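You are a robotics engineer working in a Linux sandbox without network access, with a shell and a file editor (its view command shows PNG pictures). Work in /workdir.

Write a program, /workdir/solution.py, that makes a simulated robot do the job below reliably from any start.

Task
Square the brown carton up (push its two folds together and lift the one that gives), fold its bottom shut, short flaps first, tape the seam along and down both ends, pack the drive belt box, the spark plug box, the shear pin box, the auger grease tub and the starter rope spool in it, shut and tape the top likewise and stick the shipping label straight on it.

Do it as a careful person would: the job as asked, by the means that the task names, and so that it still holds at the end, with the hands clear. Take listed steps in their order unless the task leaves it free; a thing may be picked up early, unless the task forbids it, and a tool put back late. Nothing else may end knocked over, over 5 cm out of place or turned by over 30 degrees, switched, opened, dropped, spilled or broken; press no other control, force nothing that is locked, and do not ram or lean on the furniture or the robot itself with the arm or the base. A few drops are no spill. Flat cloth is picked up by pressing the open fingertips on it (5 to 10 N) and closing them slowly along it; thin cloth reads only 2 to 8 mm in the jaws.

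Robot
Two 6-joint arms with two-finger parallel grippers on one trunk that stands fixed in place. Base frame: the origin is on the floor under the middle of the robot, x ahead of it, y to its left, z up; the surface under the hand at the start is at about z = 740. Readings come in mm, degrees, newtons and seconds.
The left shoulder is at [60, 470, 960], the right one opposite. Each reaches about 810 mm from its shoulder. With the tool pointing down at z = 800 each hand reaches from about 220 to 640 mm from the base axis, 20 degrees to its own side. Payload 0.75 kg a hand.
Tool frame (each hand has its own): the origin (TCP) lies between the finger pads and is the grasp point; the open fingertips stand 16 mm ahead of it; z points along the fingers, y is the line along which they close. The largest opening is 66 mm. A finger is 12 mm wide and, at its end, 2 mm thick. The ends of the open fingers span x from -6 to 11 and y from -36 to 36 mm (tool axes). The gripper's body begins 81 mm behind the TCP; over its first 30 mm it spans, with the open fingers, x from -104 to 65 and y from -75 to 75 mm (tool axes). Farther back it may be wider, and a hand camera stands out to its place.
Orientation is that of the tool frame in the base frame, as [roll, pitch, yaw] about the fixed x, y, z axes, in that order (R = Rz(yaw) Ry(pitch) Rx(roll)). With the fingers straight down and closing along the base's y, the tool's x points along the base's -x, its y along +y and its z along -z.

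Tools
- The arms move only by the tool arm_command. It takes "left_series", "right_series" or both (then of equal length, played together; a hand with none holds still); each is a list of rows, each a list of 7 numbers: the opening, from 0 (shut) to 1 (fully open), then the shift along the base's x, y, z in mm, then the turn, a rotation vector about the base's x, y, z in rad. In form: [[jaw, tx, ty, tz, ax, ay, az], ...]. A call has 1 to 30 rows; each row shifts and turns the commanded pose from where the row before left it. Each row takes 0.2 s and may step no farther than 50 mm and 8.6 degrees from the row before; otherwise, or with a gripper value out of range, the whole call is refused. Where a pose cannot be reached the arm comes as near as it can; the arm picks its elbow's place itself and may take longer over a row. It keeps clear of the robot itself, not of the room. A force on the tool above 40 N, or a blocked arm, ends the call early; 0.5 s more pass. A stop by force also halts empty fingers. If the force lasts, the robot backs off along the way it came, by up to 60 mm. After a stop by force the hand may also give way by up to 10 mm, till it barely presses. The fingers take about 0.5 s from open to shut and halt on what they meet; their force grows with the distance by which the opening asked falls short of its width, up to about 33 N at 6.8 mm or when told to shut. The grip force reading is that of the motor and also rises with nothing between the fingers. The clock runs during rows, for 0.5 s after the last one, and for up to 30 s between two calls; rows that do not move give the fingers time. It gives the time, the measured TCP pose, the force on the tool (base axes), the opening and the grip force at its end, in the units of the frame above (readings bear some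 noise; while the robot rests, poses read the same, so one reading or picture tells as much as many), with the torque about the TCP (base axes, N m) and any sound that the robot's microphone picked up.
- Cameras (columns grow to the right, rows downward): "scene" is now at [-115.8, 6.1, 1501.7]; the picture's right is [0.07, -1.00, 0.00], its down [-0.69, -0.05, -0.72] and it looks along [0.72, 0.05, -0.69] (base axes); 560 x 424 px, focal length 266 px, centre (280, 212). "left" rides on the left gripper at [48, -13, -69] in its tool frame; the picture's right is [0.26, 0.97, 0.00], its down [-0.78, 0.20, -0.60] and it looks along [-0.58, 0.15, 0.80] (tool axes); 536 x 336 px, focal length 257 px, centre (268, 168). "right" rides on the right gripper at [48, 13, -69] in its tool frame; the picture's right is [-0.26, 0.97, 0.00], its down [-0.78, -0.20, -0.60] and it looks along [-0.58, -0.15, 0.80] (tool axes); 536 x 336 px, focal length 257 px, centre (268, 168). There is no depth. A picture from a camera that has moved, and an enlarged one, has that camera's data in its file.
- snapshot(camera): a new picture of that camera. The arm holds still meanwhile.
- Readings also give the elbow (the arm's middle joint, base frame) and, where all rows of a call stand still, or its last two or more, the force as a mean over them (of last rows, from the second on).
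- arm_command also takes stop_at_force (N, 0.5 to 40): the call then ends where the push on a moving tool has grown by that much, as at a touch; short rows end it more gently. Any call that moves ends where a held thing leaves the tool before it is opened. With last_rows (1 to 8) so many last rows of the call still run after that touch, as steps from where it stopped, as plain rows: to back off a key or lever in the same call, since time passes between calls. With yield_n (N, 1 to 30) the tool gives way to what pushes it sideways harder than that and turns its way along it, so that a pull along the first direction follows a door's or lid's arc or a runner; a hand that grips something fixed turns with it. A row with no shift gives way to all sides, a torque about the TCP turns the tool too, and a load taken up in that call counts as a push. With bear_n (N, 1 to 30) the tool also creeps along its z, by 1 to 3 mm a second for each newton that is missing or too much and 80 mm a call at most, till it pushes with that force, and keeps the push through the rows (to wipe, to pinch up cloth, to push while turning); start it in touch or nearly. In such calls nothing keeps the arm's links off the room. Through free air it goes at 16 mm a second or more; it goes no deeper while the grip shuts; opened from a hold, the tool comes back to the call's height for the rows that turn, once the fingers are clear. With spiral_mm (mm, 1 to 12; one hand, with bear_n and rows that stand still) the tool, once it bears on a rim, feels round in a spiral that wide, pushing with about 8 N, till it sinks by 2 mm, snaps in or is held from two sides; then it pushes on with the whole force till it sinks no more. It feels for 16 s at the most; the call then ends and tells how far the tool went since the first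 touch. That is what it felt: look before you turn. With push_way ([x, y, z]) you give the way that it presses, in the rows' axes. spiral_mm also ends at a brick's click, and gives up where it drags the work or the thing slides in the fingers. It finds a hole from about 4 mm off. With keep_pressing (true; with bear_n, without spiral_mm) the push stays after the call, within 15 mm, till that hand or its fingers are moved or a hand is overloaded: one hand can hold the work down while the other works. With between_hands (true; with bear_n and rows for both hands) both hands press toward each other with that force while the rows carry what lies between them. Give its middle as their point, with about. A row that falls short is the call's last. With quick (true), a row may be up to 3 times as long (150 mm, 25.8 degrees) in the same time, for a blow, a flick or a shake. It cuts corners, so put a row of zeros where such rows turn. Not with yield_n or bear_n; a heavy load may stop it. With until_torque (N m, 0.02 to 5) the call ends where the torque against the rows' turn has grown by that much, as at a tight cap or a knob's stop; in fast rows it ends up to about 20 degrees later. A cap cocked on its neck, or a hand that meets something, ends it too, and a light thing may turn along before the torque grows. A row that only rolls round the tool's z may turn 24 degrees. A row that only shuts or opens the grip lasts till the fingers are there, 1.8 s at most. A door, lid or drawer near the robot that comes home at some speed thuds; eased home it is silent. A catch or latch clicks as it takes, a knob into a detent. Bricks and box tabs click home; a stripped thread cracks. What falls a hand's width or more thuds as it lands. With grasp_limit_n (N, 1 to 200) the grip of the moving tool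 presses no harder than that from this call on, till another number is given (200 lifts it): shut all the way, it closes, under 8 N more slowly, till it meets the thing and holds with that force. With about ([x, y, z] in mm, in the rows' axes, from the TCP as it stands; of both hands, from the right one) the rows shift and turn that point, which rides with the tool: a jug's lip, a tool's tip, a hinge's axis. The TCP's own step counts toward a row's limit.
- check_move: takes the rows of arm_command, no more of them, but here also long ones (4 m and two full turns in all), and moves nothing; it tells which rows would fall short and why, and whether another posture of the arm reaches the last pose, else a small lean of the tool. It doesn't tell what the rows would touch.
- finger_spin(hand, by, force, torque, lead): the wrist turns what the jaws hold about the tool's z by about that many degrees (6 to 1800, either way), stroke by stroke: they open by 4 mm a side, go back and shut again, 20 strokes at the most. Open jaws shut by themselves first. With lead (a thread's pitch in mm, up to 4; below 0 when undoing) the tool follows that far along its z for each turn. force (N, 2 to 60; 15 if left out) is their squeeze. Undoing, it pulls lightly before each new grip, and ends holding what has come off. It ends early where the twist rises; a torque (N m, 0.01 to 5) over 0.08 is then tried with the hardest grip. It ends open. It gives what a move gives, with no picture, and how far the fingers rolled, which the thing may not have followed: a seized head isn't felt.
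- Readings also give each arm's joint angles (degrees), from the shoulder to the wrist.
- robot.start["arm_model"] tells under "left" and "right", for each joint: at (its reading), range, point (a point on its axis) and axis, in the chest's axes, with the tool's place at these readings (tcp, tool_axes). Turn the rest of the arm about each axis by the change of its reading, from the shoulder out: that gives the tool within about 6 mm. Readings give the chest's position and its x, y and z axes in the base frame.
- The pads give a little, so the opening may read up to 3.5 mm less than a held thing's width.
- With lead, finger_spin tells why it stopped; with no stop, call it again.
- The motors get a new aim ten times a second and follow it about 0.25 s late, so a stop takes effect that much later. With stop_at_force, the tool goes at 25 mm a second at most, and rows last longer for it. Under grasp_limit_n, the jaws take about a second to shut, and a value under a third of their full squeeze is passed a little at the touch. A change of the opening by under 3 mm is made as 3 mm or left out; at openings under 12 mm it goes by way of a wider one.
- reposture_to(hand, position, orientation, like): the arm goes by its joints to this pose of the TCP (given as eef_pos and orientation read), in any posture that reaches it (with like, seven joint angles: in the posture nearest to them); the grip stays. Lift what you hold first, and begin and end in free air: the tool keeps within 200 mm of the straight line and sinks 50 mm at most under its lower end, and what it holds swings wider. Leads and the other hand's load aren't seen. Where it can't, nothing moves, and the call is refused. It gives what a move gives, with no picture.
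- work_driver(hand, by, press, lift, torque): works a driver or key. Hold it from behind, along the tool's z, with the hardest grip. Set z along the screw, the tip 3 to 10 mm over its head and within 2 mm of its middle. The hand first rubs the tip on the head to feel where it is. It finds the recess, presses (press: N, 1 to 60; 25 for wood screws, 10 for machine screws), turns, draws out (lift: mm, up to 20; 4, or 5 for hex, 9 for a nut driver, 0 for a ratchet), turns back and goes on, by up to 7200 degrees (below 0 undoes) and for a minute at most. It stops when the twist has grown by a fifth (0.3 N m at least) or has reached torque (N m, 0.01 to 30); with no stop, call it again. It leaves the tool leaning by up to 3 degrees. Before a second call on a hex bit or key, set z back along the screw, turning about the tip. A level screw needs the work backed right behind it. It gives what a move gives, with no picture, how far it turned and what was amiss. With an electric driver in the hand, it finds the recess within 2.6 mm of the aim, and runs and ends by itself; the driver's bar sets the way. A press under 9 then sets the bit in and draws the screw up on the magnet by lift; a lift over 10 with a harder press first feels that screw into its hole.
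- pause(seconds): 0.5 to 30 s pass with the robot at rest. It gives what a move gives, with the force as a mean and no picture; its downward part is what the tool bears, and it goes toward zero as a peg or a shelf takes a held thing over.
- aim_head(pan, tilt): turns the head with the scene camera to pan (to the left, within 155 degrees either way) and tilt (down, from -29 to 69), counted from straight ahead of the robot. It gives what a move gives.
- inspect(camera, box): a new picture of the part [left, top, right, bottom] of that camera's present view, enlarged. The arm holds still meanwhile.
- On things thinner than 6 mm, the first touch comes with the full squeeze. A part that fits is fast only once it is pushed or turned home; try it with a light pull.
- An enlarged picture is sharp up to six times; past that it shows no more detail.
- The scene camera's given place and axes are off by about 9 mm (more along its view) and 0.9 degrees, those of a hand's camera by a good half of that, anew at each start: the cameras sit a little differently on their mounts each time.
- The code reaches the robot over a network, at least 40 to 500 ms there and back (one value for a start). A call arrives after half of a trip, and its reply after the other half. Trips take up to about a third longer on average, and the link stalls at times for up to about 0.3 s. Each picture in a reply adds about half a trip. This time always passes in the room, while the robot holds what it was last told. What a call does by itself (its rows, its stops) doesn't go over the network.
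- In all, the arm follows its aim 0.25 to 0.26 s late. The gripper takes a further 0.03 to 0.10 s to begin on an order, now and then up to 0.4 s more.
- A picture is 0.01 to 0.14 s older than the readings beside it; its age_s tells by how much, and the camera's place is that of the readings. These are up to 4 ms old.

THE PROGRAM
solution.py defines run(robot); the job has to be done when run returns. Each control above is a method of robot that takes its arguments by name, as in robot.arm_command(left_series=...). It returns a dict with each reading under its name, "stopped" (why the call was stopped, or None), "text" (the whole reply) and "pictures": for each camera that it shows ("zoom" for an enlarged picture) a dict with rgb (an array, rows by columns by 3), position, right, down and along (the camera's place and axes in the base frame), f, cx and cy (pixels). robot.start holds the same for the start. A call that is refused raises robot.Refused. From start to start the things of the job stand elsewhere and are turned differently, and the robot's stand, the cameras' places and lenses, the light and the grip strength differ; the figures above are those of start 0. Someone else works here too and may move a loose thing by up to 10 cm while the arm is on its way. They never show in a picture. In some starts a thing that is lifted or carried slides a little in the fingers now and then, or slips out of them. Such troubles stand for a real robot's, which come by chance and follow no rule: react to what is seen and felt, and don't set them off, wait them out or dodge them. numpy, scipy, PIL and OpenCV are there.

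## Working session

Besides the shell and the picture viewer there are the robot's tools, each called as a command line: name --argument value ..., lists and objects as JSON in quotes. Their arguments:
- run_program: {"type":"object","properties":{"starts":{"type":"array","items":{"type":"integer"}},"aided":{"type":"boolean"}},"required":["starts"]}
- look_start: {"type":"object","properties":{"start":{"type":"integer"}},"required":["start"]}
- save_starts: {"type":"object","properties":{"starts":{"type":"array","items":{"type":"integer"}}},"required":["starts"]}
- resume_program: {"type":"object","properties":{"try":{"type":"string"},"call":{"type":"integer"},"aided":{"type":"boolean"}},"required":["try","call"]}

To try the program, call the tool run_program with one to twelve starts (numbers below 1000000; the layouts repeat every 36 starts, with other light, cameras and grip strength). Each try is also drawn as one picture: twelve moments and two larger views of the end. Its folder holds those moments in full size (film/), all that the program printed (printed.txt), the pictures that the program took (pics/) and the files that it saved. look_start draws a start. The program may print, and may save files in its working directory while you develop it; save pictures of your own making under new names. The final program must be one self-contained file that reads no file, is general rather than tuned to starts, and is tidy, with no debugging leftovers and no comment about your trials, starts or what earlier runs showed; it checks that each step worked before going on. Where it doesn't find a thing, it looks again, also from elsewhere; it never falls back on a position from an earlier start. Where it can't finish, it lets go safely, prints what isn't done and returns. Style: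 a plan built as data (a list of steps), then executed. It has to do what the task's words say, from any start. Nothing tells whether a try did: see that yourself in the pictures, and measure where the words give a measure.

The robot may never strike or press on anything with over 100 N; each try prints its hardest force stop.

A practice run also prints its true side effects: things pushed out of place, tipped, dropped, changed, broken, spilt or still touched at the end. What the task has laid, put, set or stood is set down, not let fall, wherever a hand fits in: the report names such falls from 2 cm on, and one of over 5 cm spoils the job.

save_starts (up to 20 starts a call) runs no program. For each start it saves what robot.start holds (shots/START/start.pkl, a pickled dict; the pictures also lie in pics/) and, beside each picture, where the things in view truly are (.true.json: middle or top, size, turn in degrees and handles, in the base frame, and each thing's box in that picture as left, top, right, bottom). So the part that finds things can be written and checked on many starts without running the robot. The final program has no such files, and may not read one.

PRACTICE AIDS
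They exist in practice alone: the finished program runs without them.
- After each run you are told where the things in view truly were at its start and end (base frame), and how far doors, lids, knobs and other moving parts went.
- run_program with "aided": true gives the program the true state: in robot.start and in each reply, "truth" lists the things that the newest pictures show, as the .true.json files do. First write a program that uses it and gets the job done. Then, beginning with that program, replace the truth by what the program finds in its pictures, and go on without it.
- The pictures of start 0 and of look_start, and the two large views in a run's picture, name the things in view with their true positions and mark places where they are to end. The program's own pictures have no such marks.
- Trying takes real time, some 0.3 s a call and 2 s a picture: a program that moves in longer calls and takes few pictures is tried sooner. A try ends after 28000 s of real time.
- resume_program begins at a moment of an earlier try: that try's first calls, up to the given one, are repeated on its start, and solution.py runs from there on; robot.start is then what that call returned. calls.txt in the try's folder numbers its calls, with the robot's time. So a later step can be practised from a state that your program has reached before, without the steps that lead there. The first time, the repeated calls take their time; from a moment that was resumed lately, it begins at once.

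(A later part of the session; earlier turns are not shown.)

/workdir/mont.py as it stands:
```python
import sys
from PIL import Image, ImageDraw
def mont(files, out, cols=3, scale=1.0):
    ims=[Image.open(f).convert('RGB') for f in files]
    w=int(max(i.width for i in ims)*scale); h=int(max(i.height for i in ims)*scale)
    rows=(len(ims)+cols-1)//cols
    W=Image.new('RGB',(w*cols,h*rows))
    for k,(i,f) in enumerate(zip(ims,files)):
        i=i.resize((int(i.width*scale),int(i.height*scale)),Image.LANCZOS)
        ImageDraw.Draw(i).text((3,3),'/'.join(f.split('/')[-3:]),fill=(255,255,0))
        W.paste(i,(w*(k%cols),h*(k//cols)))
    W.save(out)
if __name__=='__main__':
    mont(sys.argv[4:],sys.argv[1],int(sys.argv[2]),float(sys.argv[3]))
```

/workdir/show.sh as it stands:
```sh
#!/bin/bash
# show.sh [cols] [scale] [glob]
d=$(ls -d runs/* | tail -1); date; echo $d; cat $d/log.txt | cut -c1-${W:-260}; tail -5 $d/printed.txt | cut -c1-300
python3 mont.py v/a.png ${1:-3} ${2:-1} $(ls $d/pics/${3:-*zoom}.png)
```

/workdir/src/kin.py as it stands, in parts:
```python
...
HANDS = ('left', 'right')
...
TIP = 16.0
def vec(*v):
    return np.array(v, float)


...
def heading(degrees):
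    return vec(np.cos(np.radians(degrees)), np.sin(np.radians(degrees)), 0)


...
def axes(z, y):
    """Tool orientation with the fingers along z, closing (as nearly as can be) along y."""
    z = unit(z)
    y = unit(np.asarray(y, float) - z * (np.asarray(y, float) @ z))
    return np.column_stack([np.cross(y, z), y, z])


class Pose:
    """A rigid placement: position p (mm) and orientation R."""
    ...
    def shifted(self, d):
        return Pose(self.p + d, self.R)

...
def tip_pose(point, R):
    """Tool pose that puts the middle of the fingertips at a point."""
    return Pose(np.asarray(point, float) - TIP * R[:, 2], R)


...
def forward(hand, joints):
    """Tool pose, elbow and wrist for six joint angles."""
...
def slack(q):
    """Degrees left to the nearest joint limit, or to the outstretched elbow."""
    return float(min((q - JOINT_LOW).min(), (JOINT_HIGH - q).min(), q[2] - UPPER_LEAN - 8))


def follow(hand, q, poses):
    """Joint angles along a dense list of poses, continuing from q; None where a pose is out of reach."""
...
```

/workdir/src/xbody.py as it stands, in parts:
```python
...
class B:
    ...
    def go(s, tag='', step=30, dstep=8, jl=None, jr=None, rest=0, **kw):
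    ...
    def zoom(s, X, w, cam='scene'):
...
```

View /workdir/v/a.png

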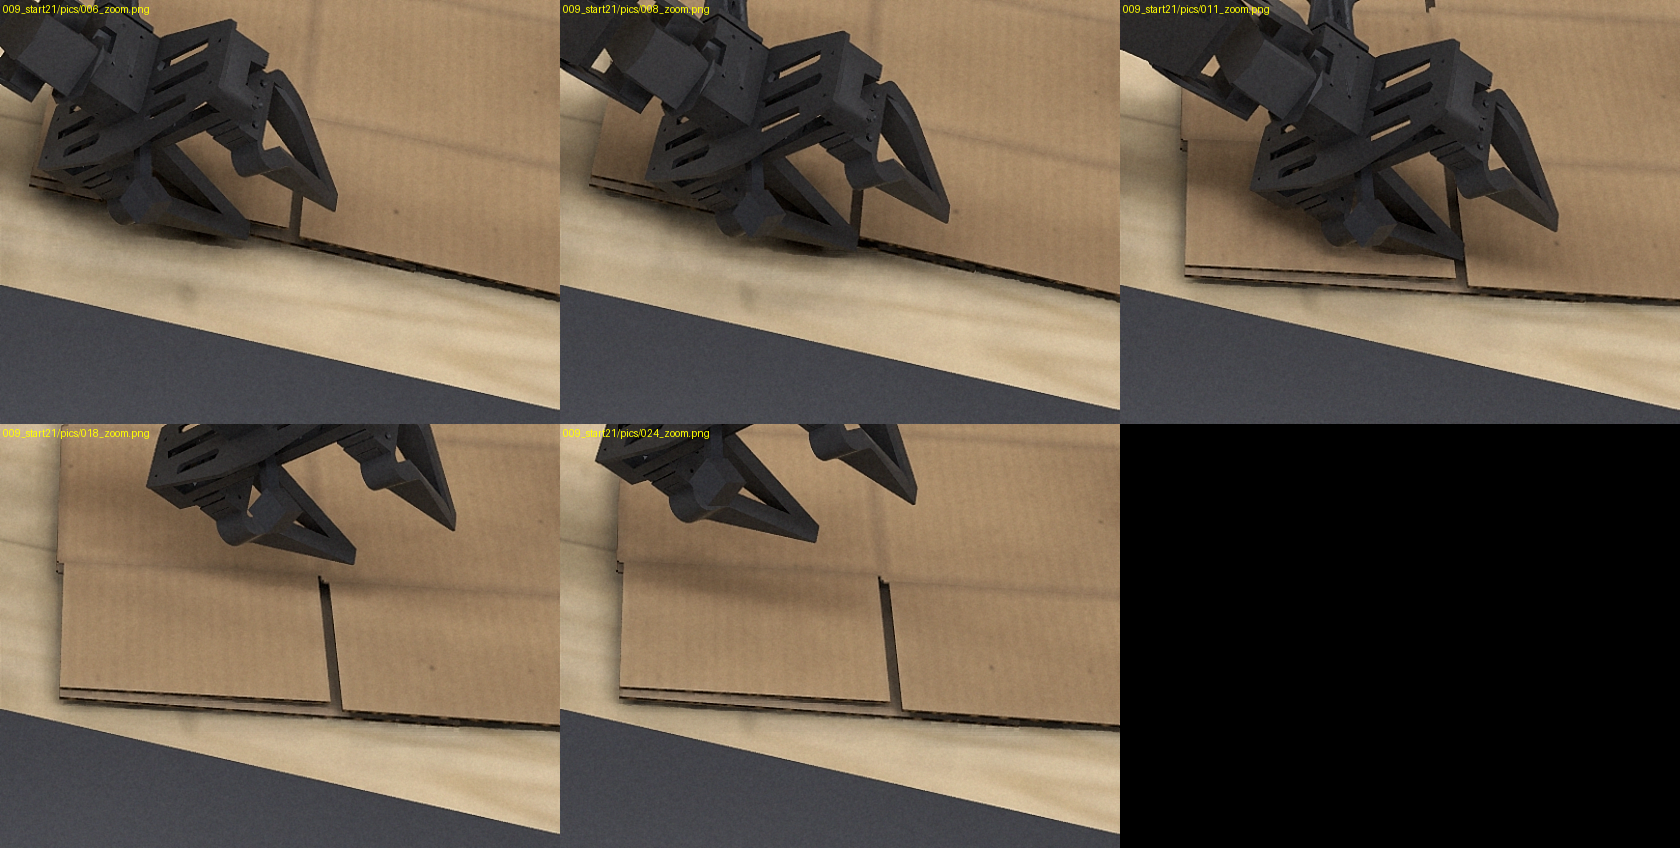

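```bash
cd /workdir; cat > src/e1.py <<'EOF'
def finger_pose(point, R, side, width=66):
    return Pose(np.asarray(point, float) - TIP * R[:, 2] - side * (width / 2 + 1) * R[:, 1], R)
def run(robot):
    b = B(robot)
    c = b.T['brown carton']; cx, cy = c['centre'][:2]; u = heading(c['yaw'] + 180); n = np.cross(u, Z)
    P = lambda f, s, z: vec(cx, cy, z) + s * u + f * n
    RL = axes(-u * 0.7 - Z, -n)
    RR = axes(u * 0.3 - Z, u)
    b.go('above', left=tip_pose(P(-25, 125, 790), RL), right=finger_pose(P(-68, -58, 790), RR, -1), jl=1, jr=1)
    b.go('down', left=tip_pose(P(-25, 125, 741), RL), right=finger_pose(P(-68, -58, 765), RR, -1), step=10)
    b.go('in', left=b.cmd['left'].shifted(-u * 17), step=6)
    b.go('touch', right=finger_pose(P(-68, -58, 735), RR, -1), step=3, stop_at_force=3)
    b.zoom(P(-70, -40, 748), 45)
    b.go('slide', right=b.cmd['right'].shifted(u * 20 - Z * 8), step=4)
    b.zoom(P(-70, -40, 748), 45)
    b.go('slide', right=b.cmd['right'].shifted(u * 15 - Z * 3), step=4)
    b.zoom(P(-70, -40, 748), 45)
    for a in range(6):
        b.go('raise', right=b.cmd['right'].shifted(u * a * .7 + Z * 12), step=4)
        if a % 2: b.zoom(P(-70, -40, 748), 70)
EOF
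cat src/kin.py src/xbody.py src/e1.py > solution.py
```

```text
(no output)
```

run_program --starts '[21]' --aided true

```text
start 21: the program ran to its end; ended at 23 s after 18 calls; force stops 0; side effects: spares left is still touched; picture: runs/010_start21/film.png
truly, at the start (base frame, mm): brown carton middle [404.0, -7.0, 742.0], turned -90.0 degrees; drive belt box middle [486.0, 378.0, 753.0], turned -20.0 degrees; brown carton inside top [359.0, -7.0, 818.0], turned -90.0 degrees; spark plug box middle [555.0, 232.0, 752.0], turned 143.0 degrees; shear pin box middle [352.0, 229.0, 754.0], turned -177.0 degrees; auger grease tub middle [466.0, 240.0, 758.0], turned -174.0 degrees; starter rope spool middle [222.0, 149.0, 755.0], turned 144.0 degrees; shipping label middle [565.0, -312.0, 815.0], turned -91.0 degrees; brown carton back wall middle [404.0, -156.0, 751.0], turned to 178.0 degrees (shut 90.0, open 0.0); brown carton back bottom flap middle [315.0, -157.0, 751.0], turned to 0.0 degrees (shut 90.0, open 0.0); brown carton back top flap middle [493.0, -156.0, 751.0], turned to 0.0 degrees (shut 90.0, open 0.0); brown carton left wall middle [404.0, 29.0, 748.0], turned to 2.0 degrees (shut 90.0, open 0.0); brown carton front bottom flap middle [315.0, -7.0, 742.0], turned to 0.0 degrees (shut 90.0, open 0.0); brown carton front top flap middle [493.0, -6.0, 742.0], turned to 0.0 degrees (shut 90.0, open 0.0); brown carton left bottom flap middle [319.0, 28.0, 748.0], turned to 0.0 degrees (shut 90.0, open 0.0); brown carton left top flap middle [489.0, 29.0, 748.0], turned to 0.0 degrees (shut 90.0, open 0.0)
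truly, at the end (base frame, mm): brown carton middle [404.0, -15.0, 742.0], turned -90.0 degrees; drive belt box middle [486.0, 378.0, 753.0], turned -20.0 degrees; brown carton inside top [360.0, -15.0, 818.0], turned -90.0 degrees; spark plug box middle [555.0, 232.0, 752.0], turned 143.0 degrees; shear pin box middle [352.0, 229.0, 754.0], turned -177.0 degrees; auger grease tub middle [466.0, 240.0, 758.0], turned -174.0 degrees; starter rope spool middle [222.0, 149.0, 755.0], turned 144.0 degrees; shipping label middle [565.0, -312.0, 815.0], turned -91.0 degrees; brown carton left bottom flap middle [320.0, 21.0, 748.0], turned to 0.4 degrees (shut 90.0, open 0.0); brown carton front bottom flap middle [315.0, -15.0, 742.0], turned to 0.0 degrees (shut 90.0, open 0.0); brown carton left wall middle [405.0, 20.0, 748.0], turned to 2.0 degrees (shut 90.0, open 0.0); brown carton left top flap middle [489.0, 19.0, 748.0], turned to 0.0 degrees (shut 90.0, open 0.0); brown carton front top flap middle [493.0, -16.0, 742.0], turned to 0.0 degrees (shut 90.0, open 0.0); brown carton back bottom flap middle [314.0, -164.0, 751.0], turned to 0.5 degrees (shut 90.0, open 0.0); brown carton back wall middle [403.0, -165.0, 751.0], turned to 178.0 degrees (shut 90.0, open 0.0); brown carton back top flap middle [492.0, -166.0, 751.0], turned to 0.0 degrees (shut 90.0, open 0.0)
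truly, parts that move: brown carton back wall turns from 90 (shut) to 0 (open) degrees: 178 at the start, 178 to 178 on the way, 178 at the end; brown carton back bottom flap turns from 90 (shut) to 0 (open) degrees: 0 at the start, 0 to 0.5 on the way, 0.5 at the end; brown carton back top flap turns from 90 (shut) to 0 (open) degrees: 0 at the start, 0 to 0 on the way, 0 at the end; brown carton left wall turns from 90 (shut) to 0 (open) degrees: 2 at the start, 2 to 2 on the way, 2 at the end; brown carton front bottom flap turns from 90 (shut) to 0 (open) degrees: 0 at the start, 0 to 0 on the way, 0 at the end; brown carton front top flap turns from 90 (shut) to 0 (open) degrees: 0 at the start, 0 to 0 on the way, 0 at the end; brown carton left bottom flap turns from 90 (shut) to 0 (open) degrees: 0 at the start, 0 to 0.4 on the way, 0.4 at the end; brown carton left top flap turns from 90 (shut) to 0 (open) degrees: 0 at the start, 0 to 0 on the way, 0 at the end
```

```bash
cd /workdir; ./show.sh | grep -v zoom
```

```text
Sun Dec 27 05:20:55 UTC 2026
runs/010_start21
#0 t=0.0 start || LW=2.0 carton[404, -7, 742]y-90t0
#1 t=3.1 above | l p[378.3 128.  812.7] e[-0.7  0.8  9.6] 1.5d F[ 1.3 -1.3  2.4] w66.1 | r p[336.4 -38.6 825.3] e[ 0.4 -1.6 10.2] 1.1d F[0.8 0.9 2.6] w66.1 || LW=2.0 carton[404, -7, 742]y-90t0
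#2 t=4.8 down | l p[376.4 129.4 761. ] e[-2.6  2.2  6.9] 1.3d F[-0.9  1.1  1.7] w66.1 | r p[336.2 -36.7 797.9] e[0.2 0.3 7.8] 1.0d F[1.8 0.8 2. ] w66.1 || LW=2.0 carton[404, -7, 742]y-90t0
#3 t=6.1 in | l p[378.7 118.1 759.7] e[-0.3  7.9  5.6] 1.5d F[-3.5 11.   9.5] w66.1 || LW=2.0 carton[404, -15, 742]y-90t0
#4 t=8.8 touch | r p[335.8 -37.6 776.9] e[0. 0. 0.] 0.0d F[-1.4 -0.6  2.7] w66.1 STOP row 10 (right hand): the force on the tool changed by as much as || LW=2.0 carton[404, -16, 742]y-90t0
#6 t=11.1 slide | r p[338.3 -18.9 777. ] e[ 2.5 -1.3  8.1] 0.7d F[-4.3 -8.2  5.5] w66.1 || LW=2.0 carton[404, -16, 742]y-90t0
#8 t=13.0 slide | r p[340.6  -3.9 776.1] e[ 4.8 -1.3 10.2] 1.0d F[ -4.3 -10.6   8.1] w66.1 || LW=2.0 carton[405, -15, 742]y-90t0
#10 t=14.6 raise | r p[338.4  -4.6 776.3] e[ 2.6 -2.  -1.6] 0.2d F[-1.1 -3.2  1.7] w65.8 || LW=2.0 carton[404, -15, 742]y-90t0
#11 t=16.1 raise | r p[333.9  -7.7 775.6] e[ -1.9  -5.8 -14.3] 1.6d F[-0.9 -1.6 -2.6] w66.1 || LW=2.0 carton[404, -15, 742]y-91t0
#13 t=18.0 raise | r p[333.1  -7.1 783.4] e[ -2.7  -6.6 -18.5] 2.0d F[-1.1 -1.  -3.4] w66.1 || LW=2.0 carton[404, -15, 742]y-90t0
#14 t=19.5 raise | r p[333.3  -4.4 794.5] e[ -2.5  -6.  -19.4] 2.0d F[ 0.2 -0.3 -3.7] w66.1 || LW=2.0 carton[404, -15, 742]y-90t0
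#16 t=21.4 raise | r p[333.8  -2.  806.9] e[ -2.   -6.4 -19. ] 2.0d F[-0.2 -0.6 -2.9] w66.1 || LW=2.0 carton[404, -15, 742]y-90t0
#17 t=22.9 raise | r p[333.7   2.2 819.3] e[ -2.1  -5.7 -18.6] 2.0d F[-0.4 -0.6 -3.1] w66.1 || LW=2.0 carton[404, -15, 742]y-90t0
```

View /workdir/v/a.png

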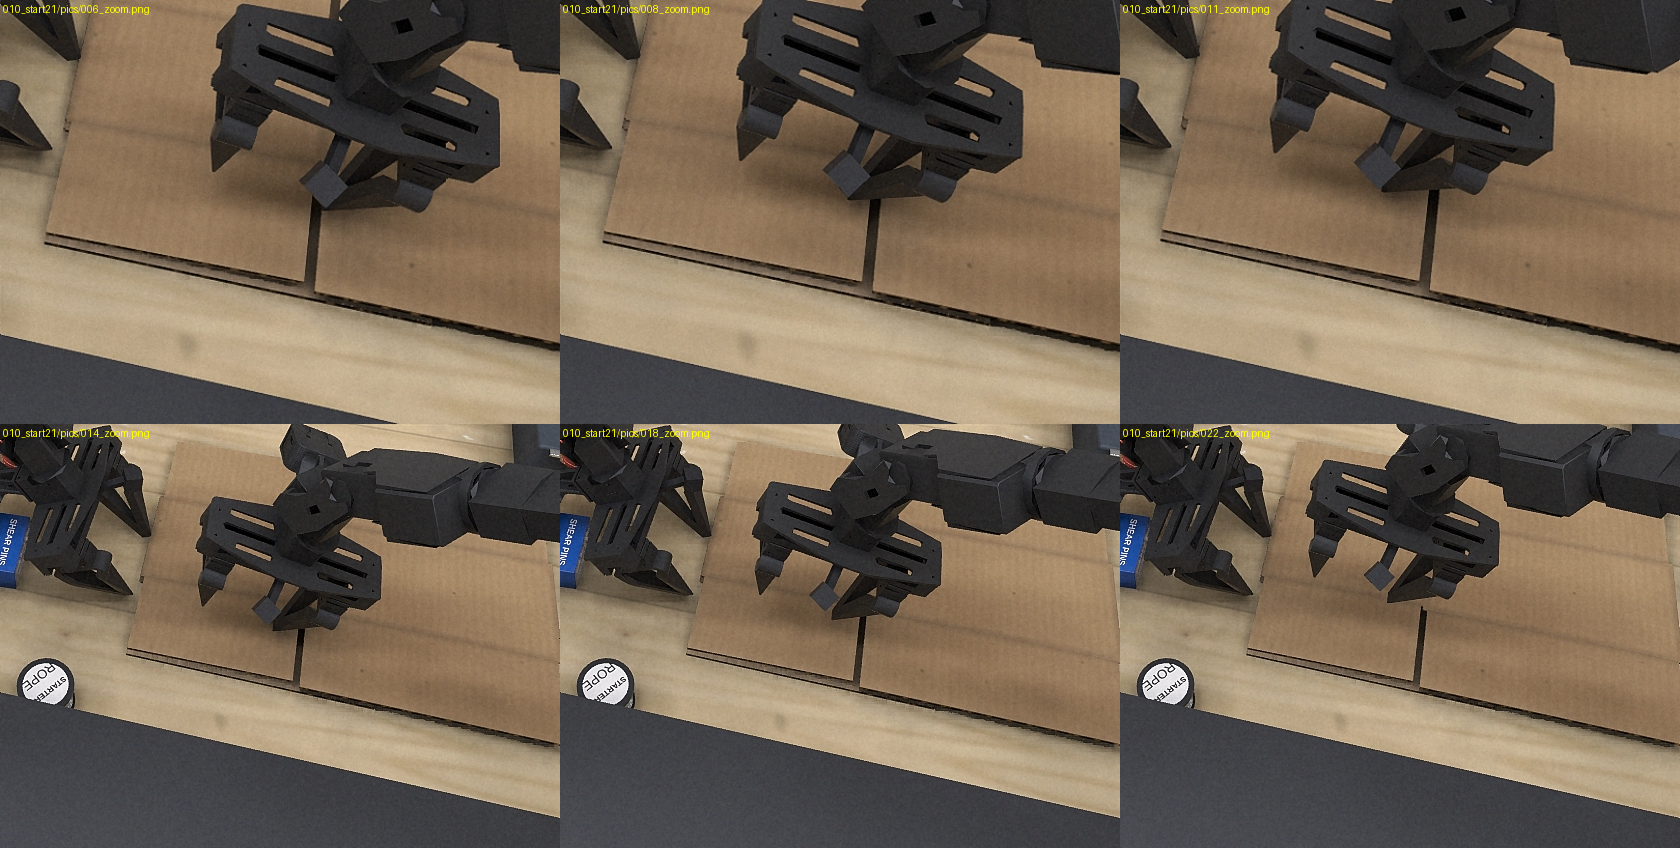

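```bash
cd /workdir; cat > src/e2.py <<'EOF'
def run(robot):
    b = B(robot)
    rng = np.random.default_rng(int(b.last['left_eef_pos'][0]))
    q = {h: b.q(h) for h in HANDS}
    b.go('park', left=Pose([380, 400, 1050], b.cmd['left'].R), right=Pose([380, -400, 1050], b.cmd['right'].R))
    qc = {h: follow(h, b.q(h), [b.cmd[h]])[0] for h in HANDS}
    for i in range(45):
        paths = {}
        for h in HANDS:
            s = 1 if h == 'left' else -1
            while True:
                d = rng.normal(size=6) * ([6, 10, 12, 25, 15, 25] if i % 3 == 0 else [2.5, 4, 4, 5, 5, 5] if i % 3 == 1 else [1, 1.5, 1.5, 2, 2, 2])
                n = max(2, int(np.abs(d).max() / 3))
                P = [forward(h, qc[h] + d * (k + 1) / n)[0] for k in range(n)]
                if slack(qc[h] + d) > 8 and abs((qc[h] + d)[4]) > 25 and (qc[h] + d)[4] * qc[h][4] > 0 and abs((qc[h] + d)[3]) < 100 and all(900 < p.p[2] < 1200 and s * p.p[1] > 150 and s * p.p[1] < 650 and 250 < p.p[0] < 560 and p.R[2, 2] < .2 for p in P): break
            qc[h] = qc[h] + d; paths[h] = P
        b.go('rand', **paths, rest=i % 2)
EOF
cat src/kin.py src/xbody.py src/e2.py > solution.py
```

```text
(no output)
```

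run_program --starts '[3,21]'

```text
start 3: the program ran to its end; ended at 85 s after 46 calls; force stops 0; side effects: none; picture: runs/011_start3/film.png
truly, at the start (base frame, mm): drive belt box middle [306.0, 386.0, 753.0], turned 144.0 degrees; brown carton inside top [338.0, 1.0, 818.0], turned -78.0 degrees; spark plug box middle [317.0, 224.0, 752.0], turned -9.0 degrees; shear pin box middle [594.0, 245.0, 754.0], turned 140.0 degrees; auger grease tub middle [424.0, 194.0, 758.0], turned -105.0 degrees; starter rope spool middle [443.0, 292.0, 755.0], turned -46.0 degrees; shipping label middle [451.0, -316.0, 815.0], turned -80.0 degrees; brown carton front bottom flap middle [295.0, -9.0, 742.0], turned to 0.0 degrees (shut 90.0, open 0.0); brown carton left wall middle [374.0, 45.0, 748.0], turned to 2.0 degrees (shut 90.0, open 0.0); brown carton left bottom flap middle [291.0, 26.0, 748.0], turned to 0.0 degrees (shut 90.0, open 0.0); brown carton back wall middle [414.0, -136.0, 751.0], turned to 178.0 degrees (shut 90.0, open 0.0); brown carton back bottom flap middle [327.0, -155.0, 751.0], turned to 0.0 degrees (shut 90.0, open 0.0); brown carton front top flap middle [469.0, 29.0, 742.0], turned to 0.0 degrees (shut 90.0, open 0.0); brown carton left top flap middle [457.0, 63.0, 748.0], turned to 0.0 degrees (shut 90.0, open 0.0); brown carton back top flap middle [501.0, -117.0, 751.0], turned to 0.0 degrees (shut 90.0, open 0.0); label feeder middle [477.0, -311.0, 777.0], turned -80.0 degrees
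truly, at the end (base frame, mm): drive belt box middle [306.0, 386.0, 753.0], turned 144.0 degrees; brown carton inside top [338.0, 1.0, 818.0], turned -78.0 degrees; spark plug box middle [317.0, 224.0, 752.0], turned -9.0 degrees; shear pin box middle [594.0, 245.0, 754.0], turned 140.0 degrees; auger grease tub middle [424.0, 194.0, 758.0], turned -105.0 degrees; starter rope spool middle [443.0, 292.0, 755.0], turned -46.0 degrees; shipping label middle [451.0, -316.0, 815.0], turned -80.0 degrees; label feeder middle [477.0, -311.0, 777.0], turned -80.0 degrees; red tape gun middle [378.0, -494.0, 769.0], turned -6.0 degrees; brown carton left top flap middle [457.0, 63.0, 748.0], turned to 0.0 degrees (shut 90.0, open 0.0); brown carton back bottom flap middle [327.0, -155.0, 751.0], turned to 0.0 degrees (shut 90.0, open 0.0); brown carton back wall middle [414.0, -136.0, 751.0], turned to 178.0 degrees (shut 90.0, open 0.0); brown carton left wall middle [374.0, 45.0, 748.0], turned to 2.0 degrees (shut 90.0, open 0.0); brown carton front top flap middle [469.0, 29.0, 742.0], turned to 0.0 degrees (shut 90.0, open 0.0); brown carton back top flap middle [501.0, -117.0, 751.0], turned to 0.0 degrees (shut 90.0, open 0.0)
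truly, parts that move: brown carton front bottom flap turns from 90 (shut) to 0 (open) degrees: 0 at the start, 0 to 0 on the way, 0 at the end; brown carton left wall turns from 90 (shut) to 0 (open) degrees: 2 at the start, 2 to 2 on the way, 2 at the end; brown carton left bottom flap turns from 90 (shut) to 0 (open) degrees: 0 at the start, 0 to 0 on the way, 0 at the end; brown carton back wall turns from 90 (shut) to 0 (open) degrees: 178 at the start, 178 to 178 on the way, 178 at the end; brown carton back bottom flap turns from 90 (shut) to 0 (open) degrees: 0 at the start, 0 to 0 on the way, 0 at the end; brown carton front top flap turns from 90 (shut) to 0 (open) degrees: 0 at the start, 0 to 0 on the way, 0 at the end; brown carton left top flap turns from 90 (shut) to 0 (open) degrees: 0 at the start, 0 to 0 on the way, 0 at the end; brown carton back top flap turns from 90 (shut) to 0 (open) degrees: 0 at the start, 0 to 0 on the way, 0 at the end

start 21: the program ran to its end; ended at 88 s after 46 calls; force stops 0; side effects: none; picture: runs/011_start21/film.png
truly, at the start (base frame, mm): brown carton middle [404.0, -7.0, 742.0], turned -90.0 degrees; drive belt box middle [486.0, 378.0, 753.0], turned -20.0 degrees; brown carton inside top [359.0, -7.0, 818.0], turned -90.0 degrees; spark plug box middle [555.0, 232.0, 752.0], turned 143.0 degrees; shear pin box middle [352.0, 229.0, 754.0], turned -177.0 degrees; auger grease tub middle [466.0, 240.0, 758.0], turned -174.0 degrees; starter rope spool middle [222.0, 149.0, 755.0], turned 144.0 degrees; shipping label middle [565.0, -312.0, 815.0], turned -91.0 degrees; brown carton back wall middle [404.0, -156.0, 751.0], turned to 178.0 degrees (shut 90.0, open 0.0); brown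 carton back bottom flap middle [315.0, -157.0, 751.0], turned to 0.0 degrees (shut 90.0, open 0.0); brown carton back top flap middle [493.0, -156.0, 751.0], turned to 0.0 degrees (shut 90.0, open 0.0); brown carton left wall middle [404.0, 29.0, 748.0], turned to 2.0 degrees (shut 90.0, open 0.0); brown carton front bottom flap middle [315.0, -7.0, 742.0], turned to 0.0 degrees (shut 90.0, open 0.0); brown carton front top flap middle [493.0, -6.0, 742.0], turned to 0.0 degrees (shut 90.0, open 0.0); brown carton left bottom flap middle [319.0, 28.0, 748.0], turned to 0.0 degrees (shut 90.0, open 0.0); brown carton left top flap middle [489.0, 29.0, 748.0], turned to 0.0 degrees (shut 90.0, open 0.0)
truly, at the end (base frame, mm): brown carton middle [404.0, -7.0, 742.0], turned -90.0 degrees; drive belt box middle [486.0, 378.0, 753.0], turned -20.0 degrees; brown carton inside top [359.0, -7.0, 818.0], turned -90.0 degrees; spark plug box middle [555.0, 232.0, 752.0], turned 143.0 degrees; shear pin box middle [352.0, 229.0, 754.0], turned -177.0 degrees; auger grease tub middle [466.0, 240.0, 758.0], turned -174.0 degrees; starter rope spool middle [222.0, 149.0, 755.0], turned 144.0 degrees; shipping label middle [565.0, -312.0, 815.0], turned -91.0 degrees; brown carton left bottom flap middle [319.0, 28.0, 748.0], turned to 0.0 degrees (shut 90.0, open 0.0); brown carton left wall middle [404.0, 29.0, 748.0], turned to 2.0 degrees (shut 90.0, open 0.0); brown carton front bottom flap middle [315.0, -7.0, 742.0], turned to 0.0 degrees (shut 90.0, open 0.0); brown carton left top flap middle [489.0, 29.0, 748.0], turned to 0.0 degrees (shut 90.0, open 0.0); brown carton front top flap middle [493.0, -6.0, 742.0], turned to 0.0 degrees (shut 90.0, open 0.0)
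truly, parts that move: brown carton back wall turns from 90 (shut) to 0 (open) degrees: 178 at the start, 178 to 178 on the way, 178 at the end; brown carton back bottom flap turns from 90 (shut) to 0 (open) degrees: 0 at the start, 0 to 0 on the way, 0 at the end; brown carton back top flap turns from 90 (shut) to 0 (open) degrees: 0 at the start, 0 to 0 on the way, 0 at the end; brown carton left wall turns from 90 (shut) to 0 (open) degrees: 2 at the start, 2 to 2 on the way, 2 at the end; brown carton front bottom flap turns from 90 (shut) to 0 (open) degrees: 0 at the start, 0 to 0 on the way, 0 at the end; brown carton front top flap turns from 90 (shut) to 0 (open) degrees: 0 at the start, 0 to 0 on the way, 0 at the end; brown carton left bottom flap turns from 90 (shut) to 0 (open) degrees: 0 at the start, 0 to 0 on the way, 0 at the end; brown carton left top flap turns from 90 (shut) to 0 (open) degrees: 0 at the start, 0 to 0 on the way, 0 at the end
```

```bash
cd /workdir; cat > fr.py <<'EOF'
import sys,glob,pickle; sys.path.insert(0,'src')
from kin import *
np.set_printoptions(precision=2,suppress=True,linewidth=200)
for d in sorted(glob.glob('runs/011*')):
  H=pickle.load(open(d+'/hist.pkl','rb'))
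  for h in HANDS:
    qm=np.array([np.delete(x['r'][h+'_joint angles'],2) for x in H])
    qc=np.array([follow(h,q,[Pose(*x['cmd'][h])])[0] for q,x in zip(qm,H)])
    e=(qm-qc)[1:]; dm=np.diff(qm,axis=0)
    print(d,h,[x['n'] for x in H if x['r']['stopped']])
    for j in range(6):
        up=dm[:,j]>1; dn=dm[:,j]<-1
        print('  j',j,'up %.2f±%.2f  down %.2f±%.2f  all range %.2f %.2f'%(e[up,j].mean(),e[up,j].std(),e[dn,j].mean(),e[dn,j].std(),e[:,j].min(),e[:,j].max()))
EOF
python3 fr.py
```

```text
runs/011_start21 left []
  j 0 up -0.58±0.34  down -0.26±0.23  all range -1.03 0.24
  j 1 up -0.88±0.42  down 1.23±0.77  all range -1.70 2.32
  j 2 up -0.46±0.69  down -0.24±0.49  all range -2.17 0.68
  j 3 up 0.44±0.45  down 1.16±0.57  all range -0.08 2.23
  j 4 up 0.28±0.59  down 0.69±0.61  all range -1.07 1.70
  j 5 up -0.84±0.43  down -0.51±0.76  all range -2.69 0.71
runs/011_start21 right []
  j 0 up -0.45±0.44  down -0.12±0.37  all range -1.17 0.56
  j 1 up -0.42±0.56  down 1.07±0.45  all range -1.35 1.95
  j 2 up -1.79±0.66  down -1.03±0.54  all range -3.32 -0.32
  j 3 up 0.16±1.02  down 0.97±1.05  all range -1.44 2.97
  j 4 up 0.62±0.50  down 0.78±0.55  all range -0.40 1.50
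  j 5 up -0.94±1.86  down -0.97±1.46  all range -3.57 2.30
runs/011_start3 left []
  j 0 up -0.21±0.27  down 0.06±0.21  all range -0.66 0.49
  j 1 up -1.33±0.85  down 0.46±0.85  all range -3.07 1.99
  j 2 up -0.38±0.49  down 0.23±0.59  all range -1.19 1.17
  j 3 up -0.01±0.46  down 0.14±0.38  all range -0.62 1.17
  j 4 up -0.14±0.61  down -0.12±0.69  all range -1.99 0.97
  j 5 up -1.26±0.33  down -0.59±0.76  all range -2.10 0.37
runs/011_start3 right []
  j 0 up -0.74±0.28  down -0.12±0.24  all range -1.21 0.37
  j 1 up -0.58±0.73  down 1.53±0.67  all range -1.85 2.82
  j 2 up -2.25±0.78  down -1.75±0.55  all range -3.75 -0.61
  j 3 up 1.22±0.52  down 1.66±0.37  all range 0.63 2.50
  j 4 up 2.13±0.53  down 2.46±0.83  all range 0.74 4.22
  j 5 up -1.89±0.84  down -0.96±1.10  all range -3.09 0.89
```

```bash
cd /workdir; cat > fr.py <<'EOF'
import sys,glob,pickle; sys.path.insert(0,'src')
from kin import *
np.set_printoptions(precision=1,suppress=True,linewidth=200,floatmode='fixed')
for d in sorted(glob.glob('runs/011*'))[1:]:
  H=pickle.load(open(d+'/hist.pkl','rb'))
  for h in HANDS[1:]:
    qm=np.array([np.delete(x['r'][h+'_joint angles'],2) for x in H])
    qc=np.array([follow(h,q,[Pose(*x['cmd'][h])])[0] for q,x in zip(qm,H)])
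    for i in range(1,26):
        print(i,'q',qm[i].round(0).astype(int),'dc',qc[i]-qc[i-1],'e',qm[i]-qc[i],'ep',np.array(H[i]['r'][h+'_eef_pos'])-H[i]['cmd'][h][0])
  print(set(l.split(':')[0] for x in H for l in x['r']['text'].split('\n')))
EOF
python3 fr.py
```

```text
1 q [13 -4 97  0 89 12] dc [-43.0 -39.9  41.9  -0.6  -2.2 -43.0] e [-0.0  1.4 -1.6  0.9  0.8 -0.1] ep [4.2 3.9 0.4]
2 q [ 13  -4 107  -7  84 -35] dc [  1.0   1.7  10.6  -8.2  -7.0 -46.8] e [-0.8 -0.4 -2.0  1.6  2.7 -0.9] ep [-0.6  0.8 12.1]
3 q [ 11   0 114 -13  84 -35] dc [-2.5  5.0  6.4 -5.7  0.9  0.3] e [-0.4 -1.1 -1.7  1.4  2.2 -1.5] ep [ 1.1  2.5 13.1]
4 q [ 11   0 115 -14  84 -40] dc [ 0.2 -0.5  1.3 -1.4  0.3 -4.8] e [-0.7 -0.4 -1.8  1.4  2.3 -1.2] ep [ 1.4  1.5 10.6]
5 q [  3  -6 113  -6  98 -68] dc [ -8.0  -8.3  -2.8   9.2  13.7 -29.2] e [-0.3  1.3 -1.3  0.7  2.6 -0.3] ep [-1.8  1.7  2.4]
6 q [  5  -8 116 -13  98 -71] dc [ 2.5 -1.1  4.7 -7.2 -0.7 -2.1] e [-1.0  1.2 -2.2  1.3  3.0 -0.9] ep [0.3 1.4 6.6]
7 q [  5  -8 116 -13 100 -71] dc [-0.2 -0.5  0.1  0.2  2.4 -0.7] e [-0.6  1.2 -2.1  0.9  2.6 -0.7] ep [1.7 1.1 5.9]
8 q [  5  -7 109 -32  88 -68] dc [ -0.5   2.3  -8.0 -20.4 -11.9   5.1] e [-0.3 -0.2 -1.8  1.9  3.1 -2.4] ep [-5.2  3.7  8.1]
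9 q [  2  -1 110 -34  84 -66] dc [-2.9  6.6  1.3 -1.9 -4.3  1.3] e [-0.2 -0.7 -2.2  1.8  2.9 -2.3] ep [-1.7  2.9 12.3]
10 q [  3  -1 111 -34  86 -66] dc [ 0.9 -1.7  1.0  0.4  2.2 -0.0] e [-0.5  1.0 -2.3  1.4  2.3 -1.8] ep [2.1 1.3 3.9]
11 q [  6   8 111 -51  82 -32] dc [  3.1  11.2   0.1 -17.6  -2.9  35.2] e [-0.6 -1.4 -1.6  2.2  1.8 -3.1] ep [-2.3  0.9 11.5]
12 q [  9   6 106 -47  81 -28] dc [ 3.6 -4.7 -5.6  4.2 -1.4  3.9] e [-0.6  1.1 -1.2  2.0  1.7 -2.9] ep [-2.8 -0.1 -4.0]
13 q [  8   6 105 -46  81 -26] dc [-1.6  0.5 -0.8  0.9  1.1  1.7] e [-0.1  0.5 -1.3  1.9  1.3 -3.1] ep [-0.8  3.2 -1.0]
14 q [  5  -1  98 -51  78 -26] dc [-2.9 -7.2 -7.0 -5.4 -3.3  0.2] e [-0.1  1.5 -1.9  2.5  1.6 -2.9] ep [ 1.9  4.0 -5.8]
15 q [  8   1  91 -55  79 -17] dc [ 2.6  3.9 -7.3 -3.5  1.3  8.8] e [-0.3 -0.5 -1.6  2.3  0.7 -3.1] ep [-1.7  1.4  5.7]
16 q [  7   1  92 -48  79 -17] dc [-1.0 -1.1  1.8  7.7 -0.8  0.3] e [-0.1  0.6 -2.2  1.7  1.3 -2.8] ep [2.5 3.1 3.5]
17 q [ 12   5  80 -36  81 -49] dc [  5.8   3.5 -11.7  12.0   1.5 -32.5] e [-0.4  0.5 -2.6  1.8  2.4 -2.1] ep [-1.7  0.6  6.6]
18 q [ 13   4  84 -39  89 -46] dc [ 1.0 -2.0  4.7 -3.5  8.1  3.4] e [-0.6  2.4 -3.3  2.1  1.7 -2.4] ep [ 7.0  2.7 -3.0]
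19 q [ 13   4  84 -42  89 -45] dc [-0.6  2.2 -0.9 -3.2 -0.7  0.4] e [-0.1  0.2 -2.3  1.9  2.4 -2.5] ep [-3.1  3.2  6.3]
20 q [  9   4  99 -85 100 -73] dc [ -4.3  -2.8  16.0 -42.4  13.0 -27.9] e [ 0.4  2.1 -3.1  1.3  1.0 -2.5] ep [ 8.4  3.9 -1.3]
21 q [  7   7  99 -82  98 -76] dc [-2.1  5.4 -0.7  3.2 -2.7 -2.8] e [ 0.2 -0.3 -2.4  1.1  1.4 -2.7] ep [-1.4  2.4  9.6]
22 q [  7  11  99 -84  98 -77] dc [ 0.7  3.9  0.1 -2.0 -0.3 -0.7] e [-0.1 -0.2 -2.4  1.5  1.5 -3.0] ep [-3.0  0.2  9.5]
23 q [  3   9 119 -50  97 -60] dc [-4.7 -2.7 19.2 34.1 -1.6 16.6] e [ 0.1  0.6 -1.8  0.9  2.4 -2.3] ep [1.3 2.7 5.3]
24 q [  1   9 122 -56  97 -61] dc [-1.7  1.3  3.4 -6.6 -0.2 -1.0] e [-0.1 -0.6 -2.2  1.7  2.3 -2.4] ep [1.0 3.4 9.9]
25 q [  1   9 125 -55  96 -62] dc [ 0.1  1.4  2.0  1.6 -0.3 -1.0] e [-0.2 -1.5 -1.6  1.0  2.0 -2.2] ep [ 0.3  1.6 12.4]
{'right_finger_force', 'right_width', 'chest axes', 'left_eef_pos', 'right_elbow', 'left_contact_force', 'right_eef_pos', 'left_finger_force', 'left_elbow', 'right_contact_force', 'head pan, tilt', 'clock', 'left_joint angles', 'right_joint angles', "left joints allow a turn about the tool's z of", 'right_moment', 'left_moment', 'left_width', "right joints allow a turn about the tool's z of", 'left_orientation', 'chest position', 'right_orientation'}
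```

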